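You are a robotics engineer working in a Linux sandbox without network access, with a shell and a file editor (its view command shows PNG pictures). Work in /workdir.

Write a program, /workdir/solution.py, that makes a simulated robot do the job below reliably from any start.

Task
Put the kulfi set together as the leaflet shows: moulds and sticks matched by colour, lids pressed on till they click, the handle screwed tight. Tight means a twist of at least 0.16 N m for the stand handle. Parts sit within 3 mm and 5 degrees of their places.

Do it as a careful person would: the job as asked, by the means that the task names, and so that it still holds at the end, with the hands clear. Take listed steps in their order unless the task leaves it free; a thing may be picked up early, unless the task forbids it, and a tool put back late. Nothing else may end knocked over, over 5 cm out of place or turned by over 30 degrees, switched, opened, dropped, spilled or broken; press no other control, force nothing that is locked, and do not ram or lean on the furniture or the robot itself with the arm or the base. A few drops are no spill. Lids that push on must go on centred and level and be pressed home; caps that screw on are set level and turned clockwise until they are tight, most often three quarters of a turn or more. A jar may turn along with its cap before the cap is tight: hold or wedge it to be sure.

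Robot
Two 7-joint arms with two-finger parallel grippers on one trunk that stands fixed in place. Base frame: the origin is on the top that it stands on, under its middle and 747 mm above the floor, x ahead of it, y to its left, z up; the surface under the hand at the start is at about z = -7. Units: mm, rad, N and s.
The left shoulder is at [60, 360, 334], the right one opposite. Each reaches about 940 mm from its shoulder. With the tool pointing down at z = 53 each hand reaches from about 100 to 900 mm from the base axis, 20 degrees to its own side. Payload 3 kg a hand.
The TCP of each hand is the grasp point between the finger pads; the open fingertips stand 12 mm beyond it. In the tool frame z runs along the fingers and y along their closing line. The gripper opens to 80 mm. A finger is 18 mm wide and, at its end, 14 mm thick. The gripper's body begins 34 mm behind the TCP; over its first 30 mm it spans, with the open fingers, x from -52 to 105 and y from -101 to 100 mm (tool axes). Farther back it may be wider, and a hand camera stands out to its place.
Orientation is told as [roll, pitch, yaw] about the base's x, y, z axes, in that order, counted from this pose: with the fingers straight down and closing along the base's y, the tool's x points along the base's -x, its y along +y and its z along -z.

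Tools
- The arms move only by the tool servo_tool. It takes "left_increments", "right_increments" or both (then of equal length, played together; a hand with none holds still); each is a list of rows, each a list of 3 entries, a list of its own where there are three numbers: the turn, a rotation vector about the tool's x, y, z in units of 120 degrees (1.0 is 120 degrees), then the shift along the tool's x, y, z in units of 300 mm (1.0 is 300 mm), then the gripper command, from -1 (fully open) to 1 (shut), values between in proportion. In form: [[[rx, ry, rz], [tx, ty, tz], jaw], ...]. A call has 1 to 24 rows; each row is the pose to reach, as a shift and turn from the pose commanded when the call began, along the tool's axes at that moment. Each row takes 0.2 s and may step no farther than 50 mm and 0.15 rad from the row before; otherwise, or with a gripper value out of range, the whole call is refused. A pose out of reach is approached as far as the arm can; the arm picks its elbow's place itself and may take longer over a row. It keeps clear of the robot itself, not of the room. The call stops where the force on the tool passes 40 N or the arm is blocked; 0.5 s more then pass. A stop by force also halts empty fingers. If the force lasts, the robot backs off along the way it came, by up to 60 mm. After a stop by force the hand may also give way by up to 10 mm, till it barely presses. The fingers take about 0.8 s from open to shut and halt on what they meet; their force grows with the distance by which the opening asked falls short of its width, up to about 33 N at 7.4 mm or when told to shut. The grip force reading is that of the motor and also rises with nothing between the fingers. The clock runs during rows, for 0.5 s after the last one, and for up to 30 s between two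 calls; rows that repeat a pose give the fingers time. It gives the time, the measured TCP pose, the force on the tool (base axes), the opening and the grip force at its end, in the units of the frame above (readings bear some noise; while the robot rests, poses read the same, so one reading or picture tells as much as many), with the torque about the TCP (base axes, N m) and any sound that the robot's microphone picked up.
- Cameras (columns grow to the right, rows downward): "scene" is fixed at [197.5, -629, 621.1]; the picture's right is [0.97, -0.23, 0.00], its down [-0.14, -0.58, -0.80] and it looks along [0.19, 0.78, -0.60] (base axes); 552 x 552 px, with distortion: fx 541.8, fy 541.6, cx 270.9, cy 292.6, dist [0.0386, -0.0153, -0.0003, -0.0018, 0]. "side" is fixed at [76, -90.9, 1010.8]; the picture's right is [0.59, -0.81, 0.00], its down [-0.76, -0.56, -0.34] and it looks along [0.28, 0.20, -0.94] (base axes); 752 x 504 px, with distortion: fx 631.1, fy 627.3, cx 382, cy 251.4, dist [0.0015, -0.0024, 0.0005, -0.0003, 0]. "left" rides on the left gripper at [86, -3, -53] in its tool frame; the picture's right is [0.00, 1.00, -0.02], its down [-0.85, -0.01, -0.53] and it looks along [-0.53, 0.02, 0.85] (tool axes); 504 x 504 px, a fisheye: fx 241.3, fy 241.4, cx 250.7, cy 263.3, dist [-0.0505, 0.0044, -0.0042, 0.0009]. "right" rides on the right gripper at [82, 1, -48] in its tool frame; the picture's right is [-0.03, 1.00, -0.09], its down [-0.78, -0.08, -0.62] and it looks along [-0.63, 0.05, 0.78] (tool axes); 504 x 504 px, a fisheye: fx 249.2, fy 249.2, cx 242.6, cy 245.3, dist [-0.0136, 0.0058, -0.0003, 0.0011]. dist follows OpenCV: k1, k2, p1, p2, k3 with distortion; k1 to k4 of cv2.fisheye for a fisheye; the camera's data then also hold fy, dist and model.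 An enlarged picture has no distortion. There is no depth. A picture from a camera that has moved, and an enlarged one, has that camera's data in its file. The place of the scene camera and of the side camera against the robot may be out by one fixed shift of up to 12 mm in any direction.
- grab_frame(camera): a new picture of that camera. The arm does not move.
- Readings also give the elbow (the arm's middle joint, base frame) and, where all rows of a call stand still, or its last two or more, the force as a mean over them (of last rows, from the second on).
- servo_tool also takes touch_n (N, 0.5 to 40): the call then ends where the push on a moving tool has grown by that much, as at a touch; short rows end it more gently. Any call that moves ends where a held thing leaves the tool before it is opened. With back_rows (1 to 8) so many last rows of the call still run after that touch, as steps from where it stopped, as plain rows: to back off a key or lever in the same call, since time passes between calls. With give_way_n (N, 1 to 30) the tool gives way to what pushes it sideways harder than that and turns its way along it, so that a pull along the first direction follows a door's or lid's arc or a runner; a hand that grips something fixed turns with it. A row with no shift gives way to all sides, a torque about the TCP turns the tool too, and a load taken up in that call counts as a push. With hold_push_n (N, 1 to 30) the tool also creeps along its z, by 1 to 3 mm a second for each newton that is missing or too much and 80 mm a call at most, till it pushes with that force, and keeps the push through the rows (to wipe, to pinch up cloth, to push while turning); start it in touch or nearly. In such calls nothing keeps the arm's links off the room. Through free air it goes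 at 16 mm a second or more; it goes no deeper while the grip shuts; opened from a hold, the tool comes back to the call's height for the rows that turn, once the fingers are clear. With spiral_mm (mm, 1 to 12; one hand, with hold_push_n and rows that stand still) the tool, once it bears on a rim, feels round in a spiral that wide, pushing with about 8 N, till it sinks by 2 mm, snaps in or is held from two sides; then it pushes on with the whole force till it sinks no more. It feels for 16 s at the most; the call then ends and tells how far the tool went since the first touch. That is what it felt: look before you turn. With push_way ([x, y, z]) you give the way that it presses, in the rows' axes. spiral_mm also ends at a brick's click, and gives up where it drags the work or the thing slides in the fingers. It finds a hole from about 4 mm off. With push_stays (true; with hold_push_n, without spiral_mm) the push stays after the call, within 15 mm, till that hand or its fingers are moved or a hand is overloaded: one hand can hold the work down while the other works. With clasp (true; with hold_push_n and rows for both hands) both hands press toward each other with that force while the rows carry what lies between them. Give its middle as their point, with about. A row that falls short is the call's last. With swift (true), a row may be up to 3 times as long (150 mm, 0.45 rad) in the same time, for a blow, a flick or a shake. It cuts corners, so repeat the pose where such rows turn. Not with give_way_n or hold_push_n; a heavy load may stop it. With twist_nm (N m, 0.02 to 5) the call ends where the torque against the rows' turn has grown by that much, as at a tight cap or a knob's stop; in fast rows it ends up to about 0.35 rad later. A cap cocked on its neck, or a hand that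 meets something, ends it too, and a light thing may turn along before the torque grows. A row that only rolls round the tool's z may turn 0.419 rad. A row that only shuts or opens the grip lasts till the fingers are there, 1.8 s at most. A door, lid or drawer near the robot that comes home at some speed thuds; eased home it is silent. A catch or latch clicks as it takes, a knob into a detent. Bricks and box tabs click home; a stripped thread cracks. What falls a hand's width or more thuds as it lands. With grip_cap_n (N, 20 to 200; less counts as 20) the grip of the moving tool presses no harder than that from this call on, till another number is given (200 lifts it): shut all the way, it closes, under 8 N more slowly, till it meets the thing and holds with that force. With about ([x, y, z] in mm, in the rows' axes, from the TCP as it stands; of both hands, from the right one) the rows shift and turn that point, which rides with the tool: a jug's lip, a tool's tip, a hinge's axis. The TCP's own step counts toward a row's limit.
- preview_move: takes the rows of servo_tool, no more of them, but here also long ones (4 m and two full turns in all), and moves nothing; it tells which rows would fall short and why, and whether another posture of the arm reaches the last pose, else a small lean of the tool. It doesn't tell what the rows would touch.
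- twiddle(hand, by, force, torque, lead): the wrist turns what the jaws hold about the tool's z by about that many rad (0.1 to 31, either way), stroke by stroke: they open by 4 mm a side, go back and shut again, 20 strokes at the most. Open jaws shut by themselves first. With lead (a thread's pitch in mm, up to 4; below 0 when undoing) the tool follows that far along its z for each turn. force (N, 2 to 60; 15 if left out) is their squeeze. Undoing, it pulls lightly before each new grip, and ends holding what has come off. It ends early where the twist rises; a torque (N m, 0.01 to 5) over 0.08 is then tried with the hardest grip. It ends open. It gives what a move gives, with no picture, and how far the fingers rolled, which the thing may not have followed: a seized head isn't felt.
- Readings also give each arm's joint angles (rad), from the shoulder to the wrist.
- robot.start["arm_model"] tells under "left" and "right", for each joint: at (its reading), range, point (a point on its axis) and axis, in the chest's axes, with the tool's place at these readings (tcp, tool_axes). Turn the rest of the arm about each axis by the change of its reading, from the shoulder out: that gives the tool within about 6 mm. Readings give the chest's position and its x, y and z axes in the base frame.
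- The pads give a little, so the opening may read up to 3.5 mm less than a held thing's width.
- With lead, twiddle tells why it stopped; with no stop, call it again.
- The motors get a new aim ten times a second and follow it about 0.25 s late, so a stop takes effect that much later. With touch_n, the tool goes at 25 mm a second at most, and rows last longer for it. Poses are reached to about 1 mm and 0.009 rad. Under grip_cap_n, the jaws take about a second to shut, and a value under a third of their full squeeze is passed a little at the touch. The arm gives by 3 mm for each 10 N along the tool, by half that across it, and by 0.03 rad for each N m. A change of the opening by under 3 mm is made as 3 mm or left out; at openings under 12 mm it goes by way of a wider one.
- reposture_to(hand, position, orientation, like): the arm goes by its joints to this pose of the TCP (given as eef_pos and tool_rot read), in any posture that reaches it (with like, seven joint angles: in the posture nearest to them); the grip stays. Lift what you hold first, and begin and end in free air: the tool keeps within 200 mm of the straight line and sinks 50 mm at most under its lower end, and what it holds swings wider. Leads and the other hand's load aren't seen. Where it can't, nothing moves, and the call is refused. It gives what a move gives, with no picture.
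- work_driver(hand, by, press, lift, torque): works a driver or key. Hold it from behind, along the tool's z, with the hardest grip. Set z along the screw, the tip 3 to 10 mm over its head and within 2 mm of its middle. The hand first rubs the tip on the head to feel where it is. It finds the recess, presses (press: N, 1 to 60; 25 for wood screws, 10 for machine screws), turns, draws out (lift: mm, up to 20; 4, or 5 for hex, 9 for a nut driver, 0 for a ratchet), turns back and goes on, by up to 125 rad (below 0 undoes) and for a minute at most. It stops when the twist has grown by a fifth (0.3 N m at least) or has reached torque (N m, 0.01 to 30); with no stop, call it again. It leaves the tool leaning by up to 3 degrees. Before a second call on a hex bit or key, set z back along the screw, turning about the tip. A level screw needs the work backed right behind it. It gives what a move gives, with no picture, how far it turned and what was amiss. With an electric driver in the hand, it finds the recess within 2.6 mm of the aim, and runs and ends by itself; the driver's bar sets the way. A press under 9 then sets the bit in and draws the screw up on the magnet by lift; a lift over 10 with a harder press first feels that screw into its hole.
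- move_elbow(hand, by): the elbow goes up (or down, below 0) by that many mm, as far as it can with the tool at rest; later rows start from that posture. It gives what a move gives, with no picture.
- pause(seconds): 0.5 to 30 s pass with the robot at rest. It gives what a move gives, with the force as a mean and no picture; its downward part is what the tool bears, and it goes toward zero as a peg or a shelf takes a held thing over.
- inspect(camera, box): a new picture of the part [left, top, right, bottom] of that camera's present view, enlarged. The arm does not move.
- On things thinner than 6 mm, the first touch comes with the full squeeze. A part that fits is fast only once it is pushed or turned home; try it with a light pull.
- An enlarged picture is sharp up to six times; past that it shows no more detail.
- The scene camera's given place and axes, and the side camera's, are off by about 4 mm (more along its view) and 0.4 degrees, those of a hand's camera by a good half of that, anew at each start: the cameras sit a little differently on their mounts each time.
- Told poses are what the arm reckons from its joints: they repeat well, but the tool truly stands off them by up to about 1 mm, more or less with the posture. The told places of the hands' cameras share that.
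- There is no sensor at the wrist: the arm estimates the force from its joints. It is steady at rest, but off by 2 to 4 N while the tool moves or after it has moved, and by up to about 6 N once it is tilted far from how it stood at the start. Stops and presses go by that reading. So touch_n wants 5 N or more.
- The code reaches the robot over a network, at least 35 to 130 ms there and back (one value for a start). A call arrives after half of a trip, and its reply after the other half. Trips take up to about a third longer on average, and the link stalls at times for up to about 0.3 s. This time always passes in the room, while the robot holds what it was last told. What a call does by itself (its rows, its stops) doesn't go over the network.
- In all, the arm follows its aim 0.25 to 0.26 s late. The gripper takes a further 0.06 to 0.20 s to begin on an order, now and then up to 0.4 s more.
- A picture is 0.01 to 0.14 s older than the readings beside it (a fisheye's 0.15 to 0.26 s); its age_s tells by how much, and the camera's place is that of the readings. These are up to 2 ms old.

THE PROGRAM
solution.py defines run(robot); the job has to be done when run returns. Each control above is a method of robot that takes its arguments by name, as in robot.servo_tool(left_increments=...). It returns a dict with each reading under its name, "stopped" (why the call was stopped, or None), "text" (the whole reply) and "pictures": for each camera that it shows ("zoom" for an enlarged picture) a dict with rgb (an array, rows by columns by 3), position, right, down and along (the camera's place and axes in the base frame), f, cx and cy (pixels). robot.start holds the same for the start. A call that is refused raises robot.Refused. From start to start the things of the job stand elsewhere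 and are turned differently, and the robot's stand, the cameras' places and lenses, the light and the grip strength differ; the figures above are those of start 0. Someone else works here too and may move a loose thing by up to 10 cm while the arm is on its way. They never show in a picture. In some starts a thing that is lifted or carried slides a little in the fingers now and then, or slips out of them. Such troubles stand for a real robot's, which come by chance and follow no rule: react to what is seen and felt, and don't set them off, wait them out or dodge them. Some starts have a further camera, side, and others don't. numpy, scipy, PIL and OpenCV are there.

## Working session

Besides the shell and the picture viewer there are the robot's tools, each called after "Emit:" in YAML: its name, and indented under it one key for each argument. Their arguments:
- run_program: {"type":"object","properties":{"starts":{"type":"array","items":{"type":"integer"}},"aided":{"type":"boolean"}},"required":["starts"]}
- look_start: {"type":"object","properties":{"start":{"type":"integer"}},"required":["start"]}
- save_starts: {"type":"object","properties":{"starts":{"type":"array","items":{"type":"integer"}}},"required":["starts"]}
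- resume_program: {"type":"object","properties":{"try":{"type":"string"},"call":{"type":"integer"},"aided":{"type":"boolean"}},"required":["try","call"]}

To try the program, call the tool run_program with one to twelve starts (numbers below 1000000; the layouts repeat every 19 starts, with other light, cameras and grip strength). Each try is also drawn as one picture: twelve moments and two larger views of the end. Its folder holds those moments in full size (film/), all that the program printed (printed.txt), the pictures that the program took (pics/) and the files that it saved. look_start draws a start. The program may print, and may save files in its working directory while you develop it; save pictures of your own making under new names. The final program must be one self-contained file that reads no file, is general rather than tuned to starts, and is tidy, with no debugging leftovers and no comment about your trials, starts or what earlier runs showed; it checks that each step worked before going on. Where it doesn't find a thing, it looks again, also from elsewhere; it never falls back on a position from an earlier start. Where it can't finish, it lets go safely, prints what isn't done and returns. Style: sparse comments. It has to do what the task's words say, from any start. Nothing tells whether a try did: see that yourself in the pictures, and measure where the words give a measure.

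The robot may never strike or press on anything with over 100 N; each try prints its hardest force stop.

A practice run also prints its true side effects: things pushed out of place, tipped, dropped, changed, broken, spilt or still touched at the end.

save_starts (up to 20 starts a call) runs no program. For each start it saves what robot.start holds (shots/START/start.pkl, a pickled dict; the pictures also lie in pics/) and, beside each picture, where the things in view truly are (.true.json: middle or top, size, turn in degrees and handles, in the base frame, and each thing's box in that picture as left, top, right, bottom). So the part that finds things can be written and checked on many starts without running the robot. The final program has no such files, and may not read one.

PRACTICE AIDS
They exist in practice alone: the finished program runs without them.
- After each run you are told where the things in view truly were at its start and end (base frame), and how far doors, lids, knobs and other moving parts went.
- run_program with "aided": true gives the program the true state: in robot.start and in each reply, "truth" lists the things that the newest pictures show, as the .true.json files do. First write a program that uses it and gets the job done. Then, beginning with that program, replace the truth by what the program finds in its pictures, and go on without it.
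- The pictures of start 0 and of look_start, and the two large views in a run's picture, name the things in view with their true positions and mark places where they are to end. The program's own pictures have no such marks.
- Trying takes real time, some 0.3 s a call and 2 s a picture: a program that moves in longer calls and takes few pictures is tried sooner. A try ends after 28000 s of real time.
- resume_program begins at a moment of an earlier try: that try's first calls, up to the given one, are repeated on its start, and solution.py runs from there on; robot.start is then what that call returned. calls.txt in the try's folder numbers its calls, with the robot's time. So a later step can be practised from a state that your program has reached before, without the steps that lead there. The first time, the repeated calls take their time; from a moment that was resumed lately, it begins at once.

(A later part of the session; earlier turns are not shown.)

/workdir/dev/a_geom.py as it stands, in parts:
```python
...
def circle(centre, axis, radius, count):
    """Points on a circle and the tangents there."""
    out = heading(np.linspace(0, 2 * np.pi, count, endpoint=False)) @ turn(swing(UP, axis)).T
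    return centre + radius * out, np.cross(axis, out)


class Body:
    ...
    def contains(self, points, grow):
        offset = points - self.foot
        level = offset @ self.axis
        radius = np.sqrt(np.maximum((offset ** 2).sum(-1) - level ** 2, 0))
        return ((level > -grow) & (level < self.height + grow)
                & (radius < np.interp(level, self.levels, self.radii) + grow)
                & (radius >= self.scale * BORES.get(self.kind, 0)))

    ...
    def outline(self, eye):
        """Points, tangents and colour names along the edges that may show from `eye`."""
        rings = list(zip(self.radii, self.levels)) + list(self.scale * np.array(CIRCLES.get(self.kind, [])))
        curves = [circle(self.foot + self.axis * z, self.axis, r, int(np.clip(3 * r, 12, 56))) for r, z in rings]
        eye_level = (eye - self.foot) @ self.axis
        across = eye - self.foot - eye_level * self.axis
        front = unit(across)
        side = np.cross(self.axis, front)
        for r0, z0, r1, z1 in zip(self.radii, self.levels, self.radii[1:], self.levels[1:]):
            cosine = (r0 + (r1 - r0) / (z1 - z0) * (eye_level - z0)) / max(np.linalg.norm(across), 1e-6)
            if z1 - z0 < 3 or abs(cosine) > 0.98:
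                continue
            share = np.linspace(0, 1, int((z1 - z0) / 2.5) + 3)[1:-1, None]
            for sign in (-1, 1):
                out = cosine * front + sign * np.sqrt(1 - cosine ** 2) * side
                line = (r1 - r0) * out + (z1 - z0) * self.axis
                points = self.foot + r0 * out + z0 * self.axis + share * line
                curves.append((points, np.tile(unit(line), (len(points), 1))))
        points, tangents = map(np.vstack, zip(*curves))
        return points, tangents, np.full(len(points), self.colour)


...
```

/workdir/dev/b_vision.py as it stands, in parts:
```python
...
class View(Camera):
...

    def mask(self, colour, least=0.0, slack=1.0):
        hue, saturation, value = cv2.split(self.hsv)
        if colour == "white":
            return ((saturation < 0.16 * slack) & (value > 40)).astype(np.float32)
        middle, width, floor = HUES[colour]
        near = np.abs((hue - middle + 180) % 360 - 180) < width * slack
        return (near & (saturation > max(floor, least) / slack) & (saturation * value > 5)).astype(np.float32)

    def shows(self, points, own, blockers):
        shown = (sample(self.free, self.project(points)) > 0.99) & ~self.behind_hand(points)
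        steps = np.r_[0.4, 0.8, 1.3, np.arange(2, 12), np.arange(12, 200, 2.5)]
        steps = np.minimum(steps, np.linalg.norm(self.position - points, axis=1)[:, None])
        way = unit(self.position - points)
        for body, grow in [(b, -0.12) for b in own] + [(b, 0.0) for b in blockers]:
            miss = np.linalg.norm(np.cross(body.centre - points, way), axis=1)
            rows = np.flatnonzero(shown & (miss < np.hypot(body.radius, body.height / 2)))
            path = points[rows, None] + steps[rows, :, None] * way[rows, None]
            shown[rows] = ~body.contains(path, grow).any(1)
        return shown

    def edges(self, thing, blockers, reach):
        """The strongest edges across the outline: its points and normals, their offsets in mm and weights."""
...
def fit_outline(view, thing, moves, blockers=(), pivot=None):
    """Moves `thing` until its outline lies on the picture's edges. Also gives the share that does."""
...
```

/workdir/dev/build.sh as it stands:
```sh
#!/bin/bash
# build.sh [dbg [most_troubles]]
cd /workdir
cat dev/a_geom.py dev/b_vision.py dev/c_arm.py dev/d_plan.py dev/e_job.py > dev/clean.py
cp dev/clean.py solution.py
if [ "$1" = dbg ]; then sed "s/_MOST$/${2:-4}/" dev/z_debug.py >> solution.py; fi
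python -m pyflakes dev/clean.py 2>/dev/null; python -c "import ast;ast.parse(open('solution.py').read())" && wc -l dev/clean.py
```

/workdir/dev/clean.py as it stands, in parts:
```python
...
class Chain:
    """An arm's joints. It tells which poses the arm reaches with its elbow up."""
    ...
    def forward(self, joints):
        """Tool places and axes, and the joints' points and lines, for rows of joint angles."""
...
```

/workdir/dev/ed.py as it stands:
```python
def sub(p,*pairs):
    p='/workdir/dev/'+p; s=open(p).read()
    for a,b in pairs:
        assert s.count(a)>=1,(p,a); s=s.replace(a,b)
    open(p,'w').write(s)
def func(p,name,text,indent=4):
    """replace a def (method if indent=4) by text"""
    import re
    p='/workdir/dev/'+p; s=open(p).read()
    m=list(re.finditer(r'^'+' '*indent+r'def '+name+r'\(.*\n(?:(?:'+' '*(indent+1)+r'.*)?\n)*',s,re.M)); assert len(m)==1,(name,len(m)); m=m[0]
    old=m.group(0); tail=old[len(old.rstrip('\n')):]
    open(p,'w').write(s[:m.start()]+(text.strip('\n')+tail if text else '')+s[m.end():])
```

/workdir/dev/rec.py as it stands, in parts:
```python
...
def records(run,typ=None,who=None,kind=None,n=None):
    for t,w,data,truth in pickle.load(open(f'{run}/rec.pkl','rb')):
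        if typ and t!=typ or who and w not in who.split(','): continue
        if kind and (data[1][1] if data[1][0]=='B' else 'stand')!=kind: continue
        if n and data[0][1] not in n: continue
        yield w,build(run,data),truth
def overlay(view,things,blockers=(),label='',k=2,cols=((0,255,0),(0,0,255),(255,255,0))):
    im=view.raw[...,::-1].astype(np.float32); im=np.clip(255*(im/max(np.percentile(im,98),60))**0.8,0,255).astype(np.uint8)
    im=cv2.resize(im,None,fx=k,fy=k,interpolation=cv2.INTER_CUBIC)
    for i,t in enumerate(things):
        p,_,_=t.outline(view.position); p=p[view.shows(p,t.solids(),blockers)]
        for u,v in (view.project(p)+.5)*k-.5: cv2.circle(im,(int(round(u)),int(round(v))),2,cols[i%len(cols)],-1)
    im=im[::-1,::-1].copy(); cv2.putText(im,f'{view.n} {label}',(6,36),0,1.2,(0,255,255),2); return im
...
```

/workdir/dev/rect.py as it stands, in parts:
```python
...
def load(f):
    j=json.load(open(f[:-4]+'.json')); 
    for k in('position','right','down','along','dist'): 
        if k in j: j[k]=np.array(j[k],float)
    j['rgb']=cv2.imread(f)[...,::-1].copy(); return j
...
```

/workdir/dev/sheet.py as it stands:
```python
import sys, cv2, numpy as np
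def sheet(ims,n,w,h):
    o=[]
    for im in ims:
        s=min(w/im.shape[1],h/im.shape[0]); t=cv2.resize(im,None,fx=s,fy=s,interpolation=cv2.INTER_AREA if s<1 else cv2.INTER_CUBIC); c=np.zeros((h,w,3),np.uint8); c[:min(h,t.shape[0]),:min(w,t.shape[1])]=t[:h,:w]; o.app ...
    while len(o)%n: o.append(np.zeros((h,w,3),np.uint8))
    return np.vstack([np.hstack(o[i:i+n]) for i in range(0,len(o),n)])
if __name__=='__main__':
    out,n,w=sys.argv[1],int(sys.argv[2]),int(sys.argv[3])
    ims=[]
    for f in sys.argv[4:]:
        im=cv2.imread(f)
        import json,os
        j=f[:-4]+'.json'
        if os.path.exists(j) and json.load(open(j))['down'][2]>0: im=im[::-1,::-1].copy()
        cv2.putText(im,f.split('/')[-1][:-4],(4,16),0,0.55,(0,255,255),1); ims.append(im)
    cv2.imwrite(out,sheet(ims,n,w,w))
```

View /workdir/my/a.png

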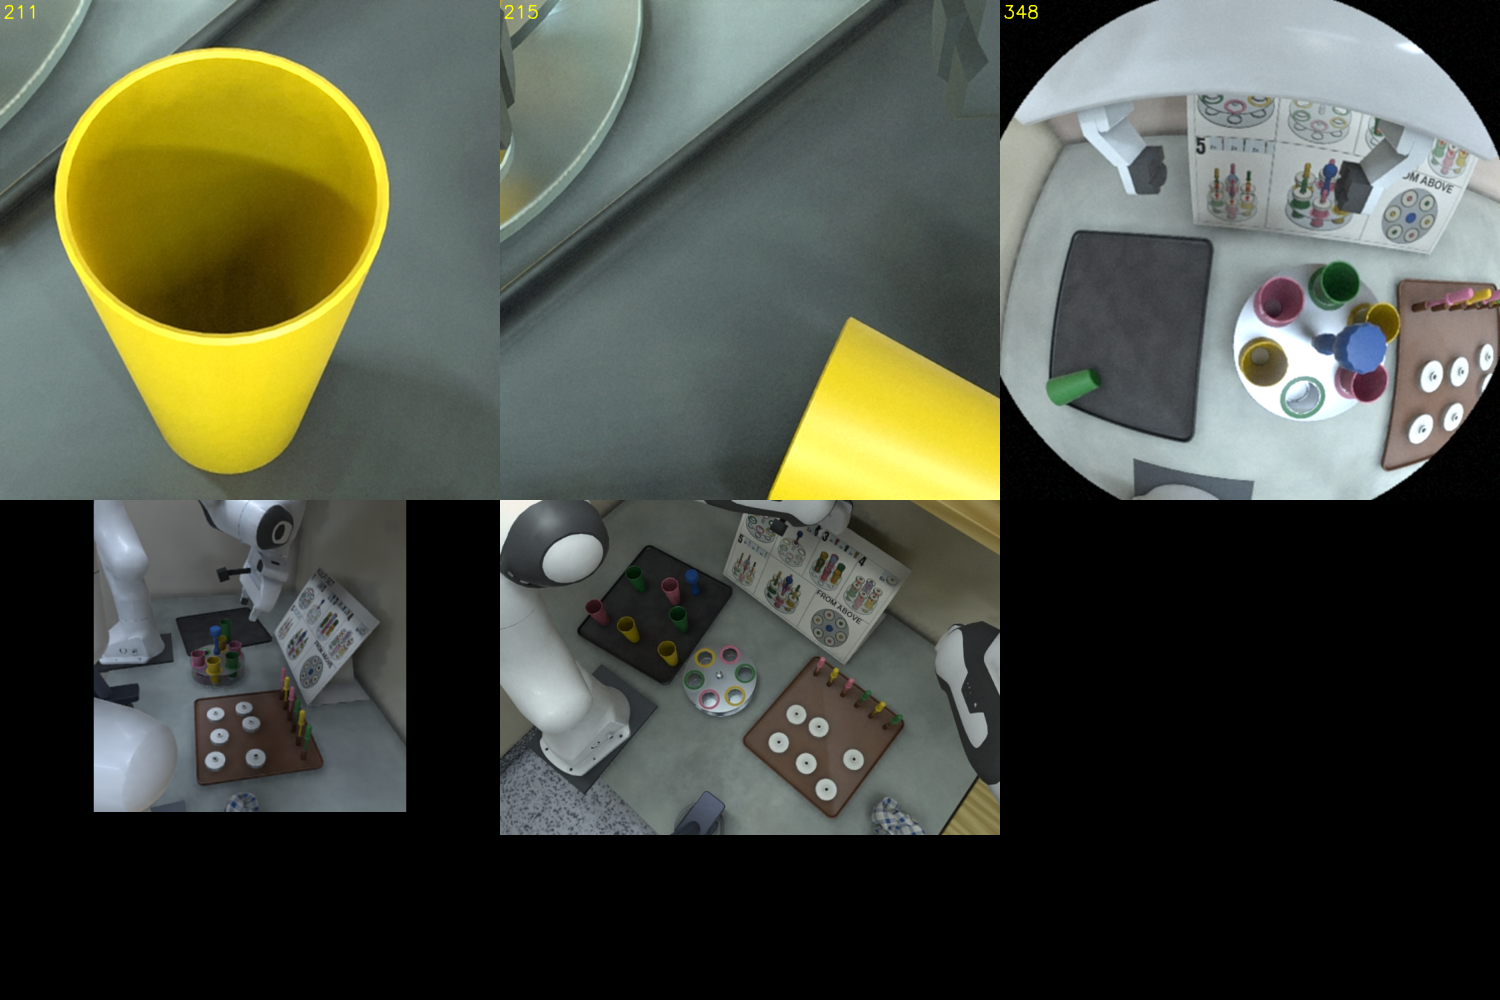

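```bash
cd /workdir && cat > solution.py <<'E'
def run(robot):
    s=robot.start
    print({k:v for k,v in s.items() if k.startswith('right') or k.startswith('left')})
    for c in ('scene','side','left'): robot.grab_frame(camera=c)
E
```

```text
(no output)
```

Emit:
resume_program:
  try: "runs/012_start0"
  call: 380

```text
start 0: the program ran to its end; ended at 660 s after 3 calls; force stops 0; side effects: kulfi handle is still touched; picture: runs/013_start0/film.png
truly, at the start (base frame, mm): kulfi stand middle [300.0, 173.0, 35.0], turned -106.0 degrees; yellow kulfi mould middle [272.0, 309.0, 38.0], turned -29.0 degrees; yellow kulfi stick middle [455.0, -49.0, 53.0], turned -94.0 degrees; green kulfi mould middle [385.0, 516.0, 38.0], turned 75.0 degrees; green kulfi stick middle [451.0, -135.0, 53.0], turned -94.0 degrees; pink kulfi mould middle [252.0, 530.0, 38.0], turned -145.0 degrees; pink kulfi stick middle [459.0, -8.0, 53.0], turned -94.0 degrees; yellow kulfi mould middle [263.0, 432.0, 38.0], turned -12.0 degrees; yellow kulfi stick middle [448.0, -175.0, 53.0], turned -94.0 degrees; green kulfi mould middle [361.0, 348.0, 38.0], turned -81.0 degrees; green kulfi stick middle [445.0, -219.0, 53.0], turned -94.0 degrees; pink kulfi mould middle [412.0, 418.0, 38.0], turned 82.0 degrees; pink kulfi stick middle [454.0, -91.0, 53.0], turned -94.0 degrees; stand handle middle [465.0, 389.0, 43.0], turned 29.0 degrees; mould lid middle [347.0, -88.0, 5.0], turned -54.0 degrees; mould lid middle [260.0, -33.0, 5.0], turned -8.0 degrees
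truly, at the end (base frame, mm): kulfi stand middle [300.0, 174.0, 35.0], turned -109.0 degrees; yellow kulfi mould middle [280.0, 115.0, 41.0], turned -66.0 degrees; yellow kulfi stick middle [455.0, -49.0, 53.0], turned -94.0 degrees; green kulfi mould middle [340.0, 128.0, 41.0], turned 45.0 degrees; green kulfi stick middle [451.0, -135.0, 53.0], turned -94.0 degrees; pink kulfi mould middle [239.0, 163.0, 41.0], turned 47.0 degrees; pink kulfi stick middle [459.0, -8.0, 53.0], turned -94.0 degrees; yellow kulfi mould middle [320.0, 233.0, 41.0], turned 56.0 degrees; yellow kulfi stick middle [448.0, -175.0, 53.0], turned -94.0 degrees; green kulfi mould middle [361.0, 348.0, 38.0], turned -81.0 degrees; green kulfi stick middle [445.0, -219.0, 53.0], turned -94.0 degrees; pink kulfi mould middle [361.0, 186.0, 41.0], turned 134.0 degrees; pink kulfi stick middle [454.0, -91.0, 53.0], turned -94.0 degrees; stand handle middle [300.0, 174.0, 111.0], turned -62.0 degrees; mould lid middle [347.0, -88.0, 5.0], turned -54.0 degrees; mould lid middle [260.0, -33.0, 5.0], turned -8.0 degrees
{'left_eef_pos': [474.3, 602.7, 300.4], 'left_tool_rot': [-0.002, 0.0, -0.004], 'left_contact_force': [-2.0, -1.2, -1.7], 'left_moment': [0.13, -0.2, 0.01], 'left_width': 45.9, 'left_gripper_force': 0.1, 'left_joint angles': [-0.319, -0.168, -0.206, 2.342, -0.04, 0.963, -0.503], 'left_elbow': [81.1, 385.1, 659.0], 'right_eef_pos': [359.5, 349.4, 104.7], 'right_tool_rot': [0.0, 0.635, -1.957], 'right_contact_force': [0.2, -0.9, -0.5], 'right_moment': [0.11, -0.04, 0.05], 'right_width': 49.6, 'right_gripper_force': 0.1, 'right_joint angles': [0.948, 0.857, 0.169, 1.634, -0.789, 0.04, -2.529], 'right_elbow': [219.0, -115.0, 480.0], "right joints allow a turn about the tool's z of": [4.189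, -1.396]}
```

```bash
cd /workdir && ls runs/013_start0/pics | tail -8; python dev/sheet.py my/a.png 2 700 $(ls runs/013_start0/pics/*scene.png | tail -1) $(ls runs/013_start0/pics/*side.png | tail -1); python - <<'E'
import sys,pickle; sys.path.insert(0,'dev')
from rec import *
st=pickle.load(open('shots/0/start.pkl','rb'))
c=Chain(st['arm_model']['right'],np.array(st['chest position']))
p,R,P,L=c.forward(np.array([[0.948, 0.857, 0.169, 1.634, -0.789, 0.04, -2.529]]))
print(p,R,P,L,c.low,c.high,sep='\n')
E
```

```text
423_scene.json
423_scene.png
424_side.json
424_side.png
425_left.json
425_left.png
[[358.88 349.21 104.25]]
[[[ 0.3   0.93  0.22]
  [ 0.75 -0.38  0.55]
  [ 0.59 -0.   -0.81]]]
[[[  59.9  -360.1   334.1 ]
  [  59.9  -360.1   334.1 ]
  [ 199.24 -166.02  541.03]
  [ 219.06 -114.74  479.6 ]
  [ 337.86  162.68  228.17]
  [ 337.86  162.68  228.17]
  [ 336.65  294.23  184.77]]]
[[[ 0.    0.    1.  ]
  [-0.81  0.58  0.  ]
  [ 0.44  0.61  0.65]
  [-0.86  0.49  0.13]
  [ 0.21  0.58 -0.78]
  [-0.93 -0.12 -0.34]
  [ 0.22  0.55 -0.81]]]
[-2.86 -1.73 -2.86  0.1  -2.86 -0.58 -3.65]
[2.86 1.73 2.86 3.04 2.86 3.12 2.08]
```

View /workdir/my/a.png

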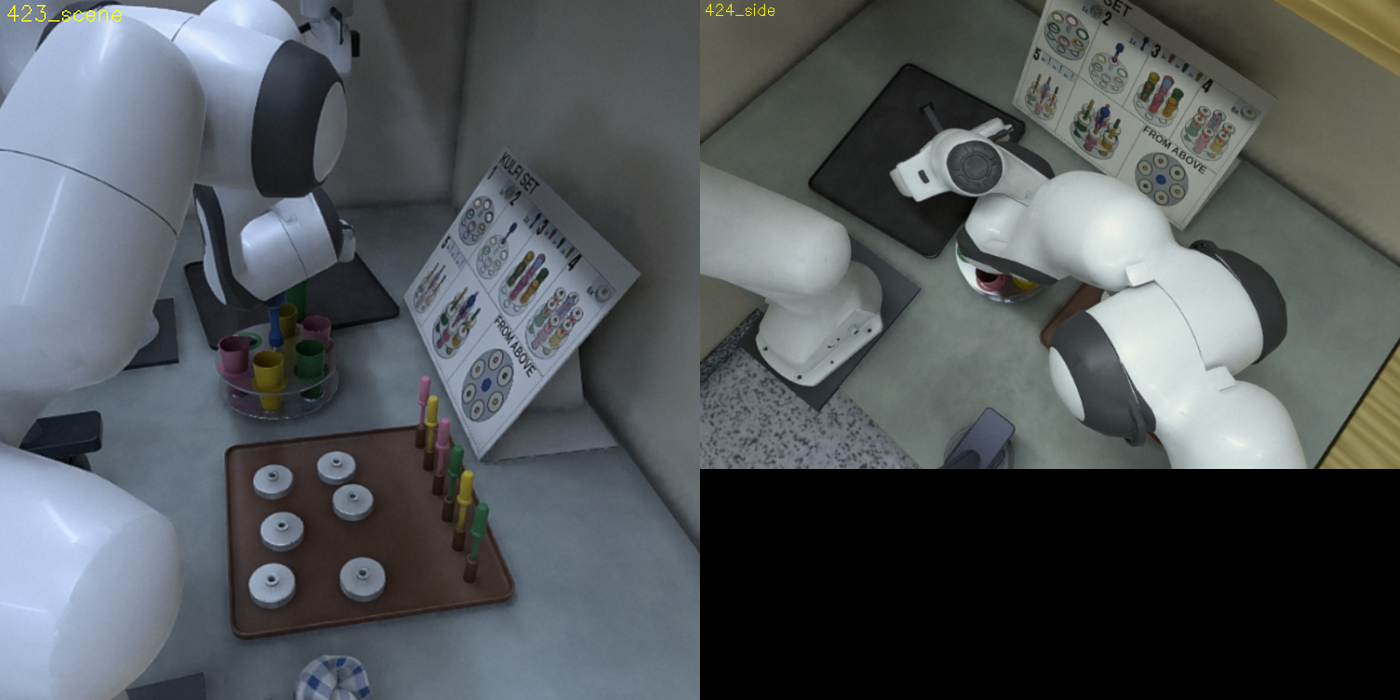

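```bash
cd /workdir && sed -n '/^\[417 .*PLAN/,/^\[463 /p' runs/012_start0/log.txt | cut -c1-150; sed -n '/^\[299 /,/^\[343 /p' runs/012_start17/log.txt | cut -c1-150; python dev/rec.py runs/012_start0 443,447,448,453,459,460
```

```text
[417 708s] PLAN green mould [360.7 348.9  -3.2] az1.00 right lean-36 w42.6 cost9.5/2.5 cpu3
[428 734s]   fit locate green mould q0.93 d[-1.3  0.6 -0.9] tilt0.1/0.1 err[-1.6  1.5 -0.9] tt0
[432 740s]   fit locate green mould q0.87 d[-0.2  0.3 -0. ] tilt0.1/0.1 err[-1.8  1.8 -0.9] tt0
[434 744s]   feel 8 free left over [-0.5  0.5  0.4] F [0.  0.7 0.2]
[435 746s]   width 39.4 q [0.95, 0.92, 0.24, 1.5, 0.74, 0.44, -1.54]
[440 760s]  SEAT green mould 2 q [0.97, 0.76, 0.37, 1.16, -0.1, 1.86, -2.87]
[442 761s]   fit locate_stand stand q0.95 d[-0.6  0.7  0. ] yaw0.2 err[0.  0.4] tt0
[443 761s]   fit locate_held green mould q0.66 d[-0.1 -1.6  0.4] tilt0.7/0.9 err[-2.2 -2.4 -0.2] tt1
[447 768s]   fit locate_held green mould q0.61 d[-0.2 -0.5 -0.1] tilt1.0/1.1 err[-1.7 -3.2 -0.6] tt1
[448 768s]   fit locate_stand stand q0.83 d[-0.5 -0.6  0. ] yaw0.0 err[-0.5 -0.2] tt0
[450 774s]   feel 6 touch left over [-0.1 -0.6 13.7] F [ 1.1 -0.4 -0.3]
[453 776s]   fit locate_held green mould q0.68 d[-0.2 -0.3  0. ] tilt0.6/1.0 err[-2.3 -3.3 -0.3] tt1
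[454 776s]   fit locate_stand stand q0.82 d[0.1 0.2 0. ] yaw-0.0 err[-0.4  0. ] tt0
[456 782s]   feel 6 touch left over [-0.7 -0.5 14. ] F [ 0.3 -1.  -0.2]
[459 784s]   fit locate_held green mould q0.69 d[-0.1 -0.2  0. ] tilt0.1/0.5 err[-2.7 -2.9 -0.6] tt2
[460 784s]   fit locate_stand stand q0.84 d[-0.1 -0.1  0. ] yaw0.0 err[-0.5 -0.1] tt0
[462 790s]   feel 6 touch left over [-0.5 -0.6 10.6] F [ 0.3 -1.6 -0.2]
[463 792s] TROUBLE the green mould does not go in
[299 499s]   fit locate yellow mould q0.89 d[ 0.9 -0.9 -0.6] tilt0.0/0.0 err[-0.5 -0.7 -0.8] tt0
[299 499s] PLAN yellow mould [ 262.  -349.5   -3. ] az1.00 left lean-24 w42.2 cost6.4/1.1 cpu1
[306 508s]   fit locate yellow mould q0.81 d[ 0.1 -0.4 -0.9] tilt0.1/0.1 err[-0.9 -0.9 -0. ] tt0
[309 511s]   fit locate yellow mould q0.86 d[-0.3 -0.   0.1] tilt0.1/0.2 err[-1.2 -0.9  0. ] tt0
[311 514s]   feel 8 free left over [-0.1 -0.2  0.2] F [ 1.4 -0.4  0.1]
[312 516s]   width 37.8 q [0.87, 0.96, 0.45, 1.43, 0.09, 0.77, -1.54]
[316 528s]  SEAT yellow mould 4 q [0.6, 0.5, 0.63, 1.67, -0.11, 1.45, -2.66]
[318 529s]   fit locate_stand stand q0.95 d[ 0.6 -0.6  0. ] yaw-0.0 err[ 0.4 -0.6] tt0
[319 529s]   fit locate_held yellow mould q0.87 d[-2.3  1.2 -0.1] tilt0.8/1.0 err[-3.1  3.   0.1] tt1
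[323 536s]   fit locate_held yellow mould q0.86 d[-0.6  0.7 -0.1] tilt0.0/0.3 err[-4.9  3.5 -0.9] tt0
[324 536s]   fit locate_stand stand q0.93 d[-0.5 -0.2  0. ] yaw-0.0 err[-0.1 -0.7] tt0
[326 540s]   feel 6 touch left over [-1.   0.8 18.5] F [-0.8  0.  -1.2]
[329 543s]   fit locate_held yellow mould q0.92 d[-0.9  0.9  0.1] tilt1.8/2.1 err[-3.8  3.7 -0.1] tt2
[330 543s]   fit locate_stand stand q0.89 d[0.  0.2 0. ] yaw0.0 err[-0.1 -0.6] tt0
[332 547s]   feel 6 touch left over [-0.6  0.1 19.2] F [ 0.9  0.7 -0.3]
[335 550s]   fit locate_held yellow mould q0.90 d[-1.1  0.9  0.1] tilt1.9/2.1 err[-4.6  3.1 -1. ] tt2
[336 550s]   fit locate_stand stand q0.94 d[-0.1  0.   0. ] yaw0.1 err[-0.2 -0.5] tt0
[338 556s]   feel 6 touch left over [-1.3  0.9  7.2] F [-1.5  1.4 -0.3]
[342 560s]   fit locate_stand stand q0.91 d[ 0.5 -0.1  0. ] yaw-0.4 err[ 0.3 -0.6] tt0
[343 560s]   fit locate yellow mould q0.80 d[-1.1  0.2 -0.4] tilt0.1/0.1 err[-0.9 -0.4 -0.7] tt0
```

View /workdir/my/a.png

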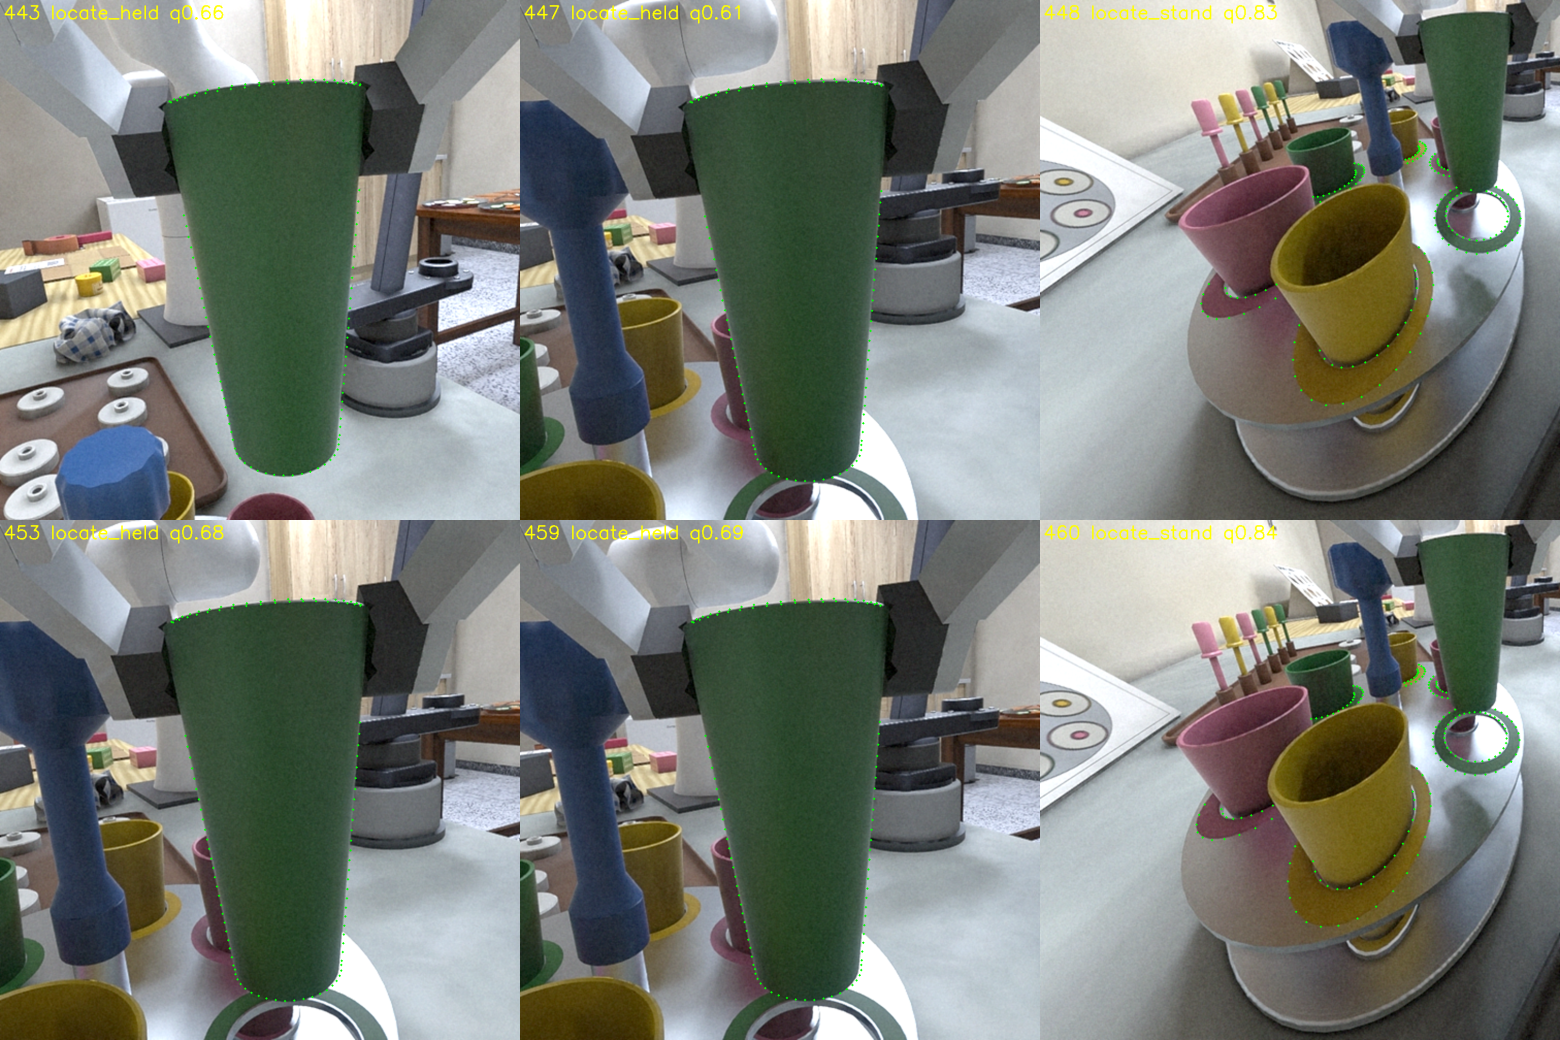

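```bash
cd /workdir && cat > dev/t10.py <<'E'
from rec import *
import matplotlib; matplotlib.use('Agg')
E
python -c "import matplotlib" ; cat > dev/t10.py <<'E'
from rec import *
ims=[]
for run,ns in (('012_start0',[443,217]),('012_start17',[319]),('012_start5',[280,313,180]),('012_start10',[406]),('012_start2',[314])):
    for w,(v,thing,moves,bl,pivot,out,q),truth in records('runs/'+run,'fit',who='locate_held',n=ns):
        ims.append(overlay(v,[thing],bl,f'w{v.opening-2*thing.radius:.1f}',k=2,cols=((255,255,255),)))
cv2.imwrite('my/a.png',sheet(ims[:6],3,640,640))
E
python dev/t10.py
```

```text
Traceback (most recent call last):
  File "<string>", line 1, in <module>
    import matplotlib
ModuleNotFoundError: No module named 'matplotlib'
```

View /workdir/my/a.png

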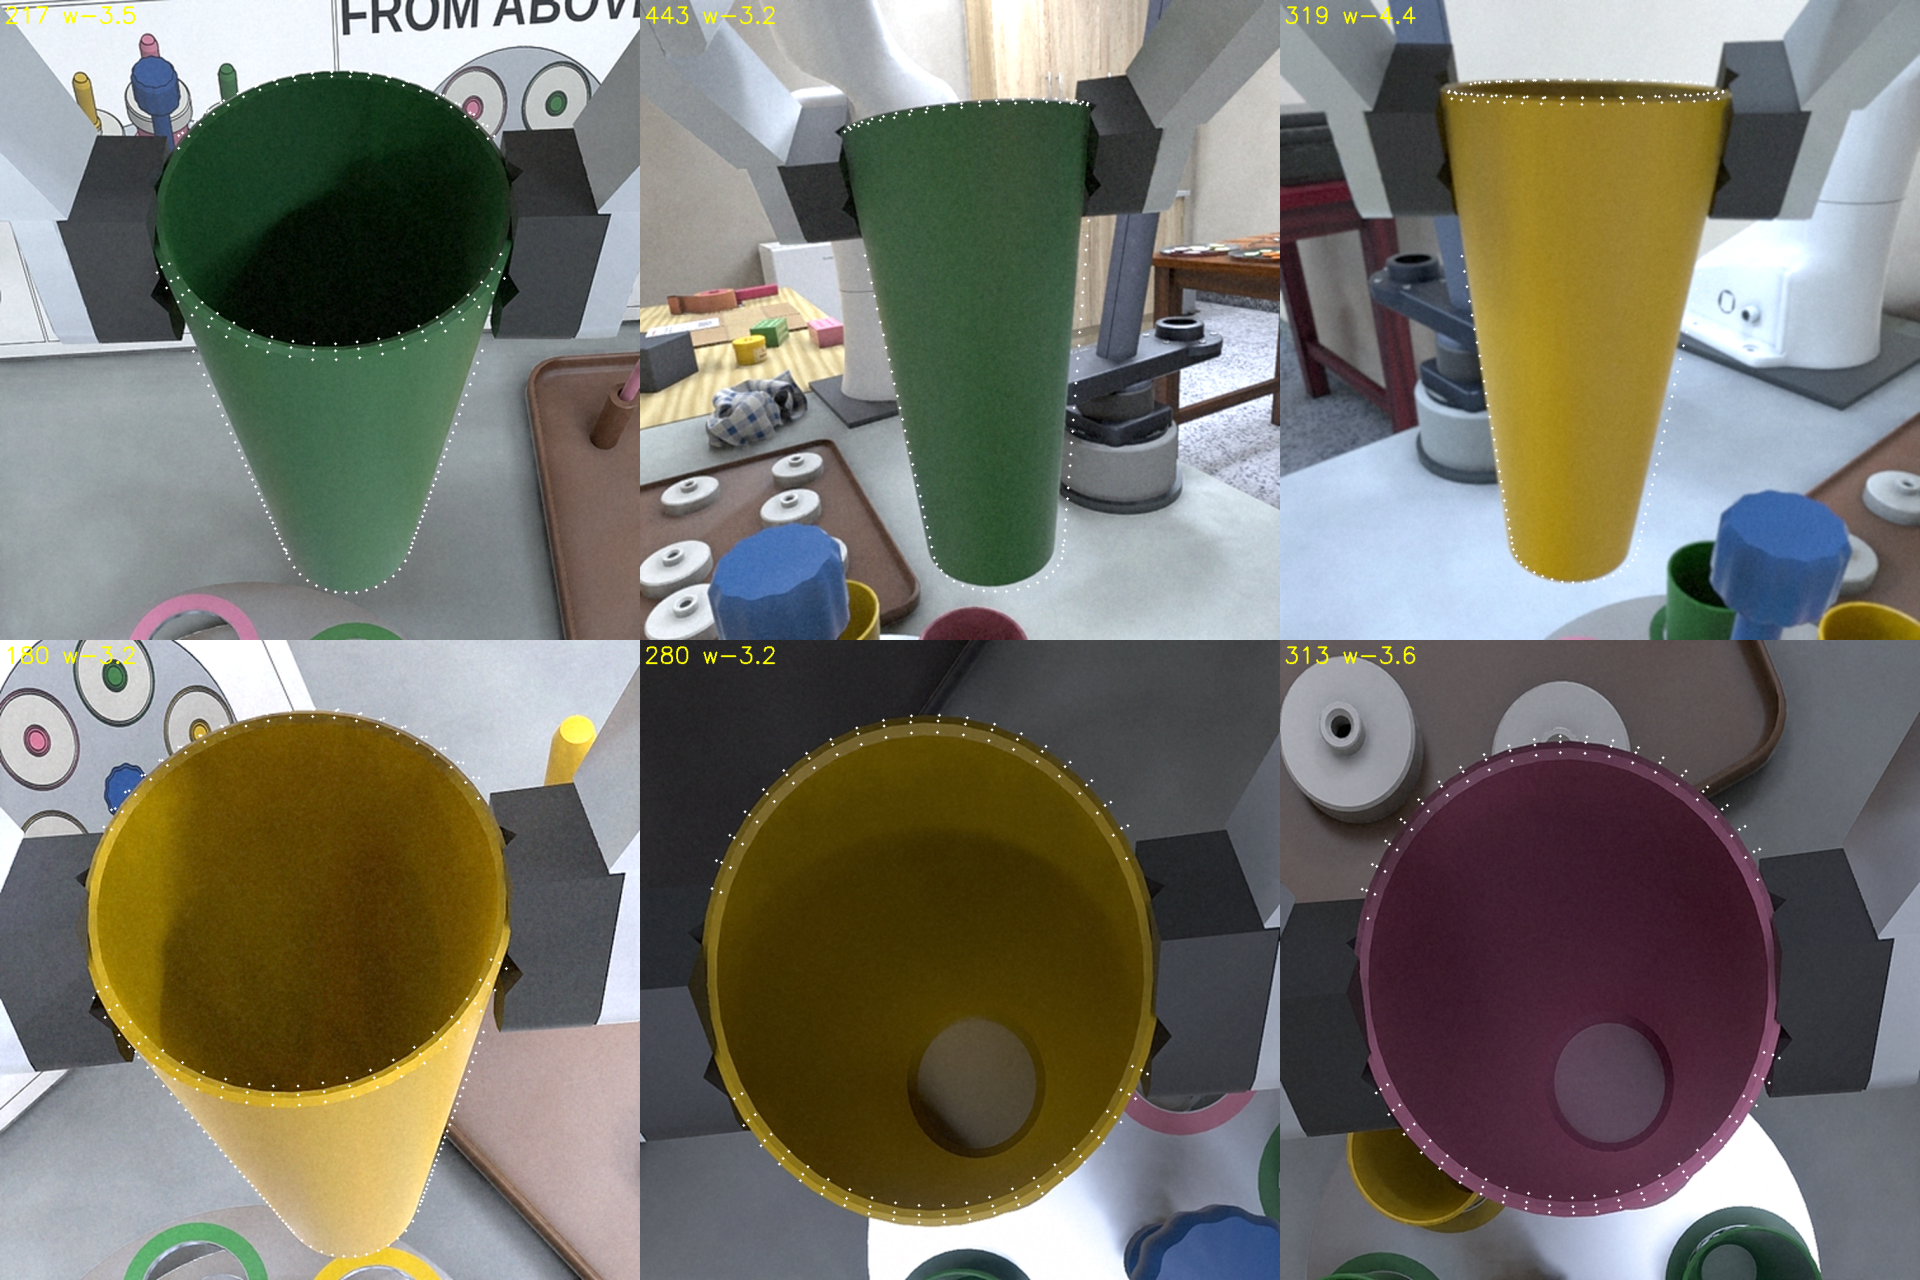

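```bash
cd /workdir && python - <<'E'
import sys; sys.path.insert(0,'dev')
from ed import *
sub('a_geom.py',('''        eye_level = (eye - self.foot) @ self.axis
''','''        eye_level = (eye - self.foot) @ self.axis
        if self.kind == "mould" and eye_level > self.height:
            radius, level = self.scale * np.array(MOULD_FLOOR)
            points, tangents = circle(self.foot + self.axis * level, self.axis, radius, 48)
            mouth = points + (eye - points) * (self.height - level) / (eye_level - level)
            seen = np.linalg.norm(mouth - self.top, axis=1) < 0.88 * self.radius
            curves.append((points[seen], tangents[seen]))
'''),('BORES = ','MOULD_FLOOR = (10.4, 1.5)\nBORES = '))
sub('b_vision.py',('''            rows = np.flatnonzero(shown & (miss < np.hypot(body.radius, body.height / 2)))
''','''            inner_edge = body.contains(points, -0.8) & (body in own)
            rows = np.flatnonzero(shown & ~inner_edge & (miss < np.hypot(body.radius, body.height / 2)))
'''),('''    def mask(self, colour, least''','''    def unsquashed(self, share):
        """The view in which a part looks round that the fingers press to this share of its width."""
        place, closing = self.tool[0], self.tool[1][:, 1]
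        warp = np.eye(3) - (1 - share) * np.outer(closing, closing)
        view = copy.copy(self)
        view.position = place + np.linalg.solve(warp, self.position - place)
        view.axes, view.opening = warp @ self.axes, self.opening / share
        return view

    def mask(self, colour, least'''))
E
dev/build.sh dbg 4; cat > dev/t10.py <<'E'
from rec import *
def score(v,b):
    p,n,o,w=v.edges(b,(),1.0); return (w*np.exp(-.5*(o/.15)**2)).max(1).mean()
ims=[]
for run in sorted(glob.glob('runs/012_*')):
    last=-99
    for w,(v,thing,moves,bl,pivot,out,q),truth in records(run,'fit',who='locate_held',kind='mould'):
        first=v.n-last>25; last=v.n
        if not first: continue
        ks=np.arange(.88,1.001,.01); F=[fit_outline(v.unsquashed(k),thing,moves,(),pivot) for k in ks]; S=[score(v.unsquashed(k),f[0]) for k,f in zip(ks,F)]
        i=np.argmax(S); o,q2=F[i]; ax=v.tool[1]
        print(run[-7:],v.n,'lean%3.0f'%np.degrees(np.arcsin(thing.axis@ax[:,0])),'w/W %.3f k %.2f'%(v.opening/2/thing.radius,ks[i]),'q %.2f->%.2f'%(q,q2),'top',(o.top-thing.top)@ax,'foot',(o.foot-thing.foot)@ax)
        if thing.axis@ax[:,0]>.5: ims.append(overlay(v.unsquashed(ks[i]),[o],(),'',cols=((255,255,255),)))
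cv2.imwrite('my/a.png',sheet(ims[:6],3,560,560))
E
python dev/t10.py
```

```text
1285 dev/clean.py
_start0 217 lean 12 w/W 0.919 k 0.96 q 0.83->0.94 top [-0.14  0.09  0.08] foot [-0.41 -0.12  0.03]
_start0 249 lean 12 w/W 0.919 k 0.97 q 0.80->0.94 top [-0.41  0.07 -0.13] foot [-0.43 -0.54 -0.14]
_start0 282 lean 24 w/W 0.912 k 0.97 q 0.79->0.83 top [-0.93  0.2   0.78] foot [-2.52 -1.48  0.04]
_start0 316 lean 36 w/W 0.912 k 0.96 q 0.92->0.99 top [0.35 0.03 0.44] foot [ 0.31 -0.05  0.4 ]
_start0 354 lean-24 w/W 0.933 k 0.98 q 0.89->0.97 top [-1.38 -0.11  0.42] foot [-0.64 -0.23  0.09]
_start0 443 lean-36 w/W 0.926 k 0.97 q 0.66->0.96 top [-0.63  0.3  -0.15] foot [-1.01  1.31  0.11]
_start0 509 lean-38 w/W 0.926 k 0.98 q 0.85->0.91 top [ 0.79 -0.04 -0.74] foot [-0.33 -0.02  0.12]
_start0 575 lean-38 w/W 0.926 k 0.99 q 0.81->0.88 top [ 0.32 -0.01 -0.31] foot [-0.34 -0.01  0.19]
start10 220 lean 12 w/W 0.964 k 1.00 q 0.77->0.77 top [-0.18  0.3  -0.51] foot [-0.61  0.05 -0.6 ]
start10 252 lean 12 w/W 0.949 k 1.00 q 0.87->0.87 top [-0.08  0.25 -0.12] foot [ 0.48  0.48 -0.01]
start10 286 lean 36 w/W 0.964 k 1.00 q 0.95->0.95 top [ 0.04  0.11 -0.43] foot [-0.07  1.02 -0.51]
start10 318 lean-24 w/W 0.964 k 1.00 q 0.91->0.91 top [-2.26 -0.33  0.94] foot [-0.88 -0.76  0.3 ]
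start10 372 lean-25 w/W 0.964 k 1.00 q 0.82->0.82 top [0.85 0.24 0.29] foot [-1.11  0.92  1.17]
start10 406 lean 48 w/W 0.964 k 1.00 q 0.99->0.89 top [-0.47  0.22 -0.14] foot [-0.49  0.31 -0.17]
start10 440 lean 48 w/W 0.964 k 1.00 q 0.99->0.91 top [ 0.    0.27 -0.04] foot [0.07 0.48 0.03]
start12 188 lean 12 w/W 0.920 k 0.98 q 0.86->0.91 top [-0.98 -0.37  0.6 ] foot [-0.79 -0.86  0.64]
start12 350 lean 12 w/W 0.908 k 0.97 q 0.73->0.78 top [-0.38 -0.    0.14] foot [-0.1  -0.35  0.2 ]
start12 382 lean 12 w/W 0.913 k 0.97 q 0.83->0.94 top [-0.55  0.03  0.34] foot [-0.68  0.85  0.31]
start17 184 lean 12 w/W 0.896 k 0.95 q 0.70->0.83 top [-0.48  0.22 -0.26] foot [-0.72  0.23 -0.31]
start17 217 lean 12 w/W 0.903 k 0.94 q 0.74->0.87 top [ 0.54  0.25 -0.56] foot [ 0.01 -0.66 -0.68]
start17 249 lean 12 w/W 0.896 k 0.96 q 0.83->0.90 top [-0.7   0.17 -0.07] foot [-0.79 -0.03 -0.09]
start17 287 lean-12 w/W 0.903 k 0.96 q 0.74->0.90 top [-0.2   0.18  0.25] foot [-0.02 -0.41  0.21]
start17 319 lean-24 w/W 0.896 k 0.97 q 0.87->0.95 top [-0.46  0.13  0.22] foot [-0.08  1.28  0.03]
_start2 181 lean -0 w/W 0.938 k 1.00 q 0.89->0.89 top [ 0.15  0.39 -1.59] foot [-0.52  0.33 -1.59]
_start2 214 lean 12 w/W 0.948 k 1.00 q 0.91->0.91 top [0.16 0.39 0.34] foot [-0.43  0.09  0.21]
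_start2 248 lean 12 w/W 0.963 k 1.00 q 0.98->0.98 top [0.06 0.4  0.26] foot [-0.13 -0.26  0.22]
_start2 281 lean  0 w/W 0.952 k 1.00 q 0.84->0.84 top [ 0.02  0.37 -0.08] foot [-0.42  0.24 -0.08]
_start2 314 lean 24 w/W 0.963 k 1.00 q 0.96->0.96 top [ 0.25  0.4  -0.41] foot [ 0.22 -0.07 -0.42]
_start5 180 lean 24 w/W 0.925 k 0.96 q 0.83->0.95 top [0.4  0.04 0.08] foot [0.48 0.24 0.12]
_start5 213 lean 24 w/W 0.925 k 0.96 q 0.81->0.95 top [ 0.35  0.04 -0.02] foot [0.42 0.24 0.01]
_start5 246 lean 24 w/W 0.915 k 0.96 q 0.68->0.85 top [0.17 0.08 0.32] foot [ 0.17 -0.63  0.32]
_start5 280 lean 48 w/W 0.925 k 0.96 q 0.88->0.90 top [ 0.62  0.02 -0.07] foot [ 0.65 -0.56 -0.04]
_start5 313 lean 48 w/W 0.915 k 0.96 q 0.88->0.92 top [0.26 0.09 0.33] foot [0.26 0.11 0.32]
_start5 347 lean 36 w/W 0.910 k 0.96 q 0.92->0.92 top [0.43 0.07 0.35] foot [ 0.4  -0.11  0.33]
```

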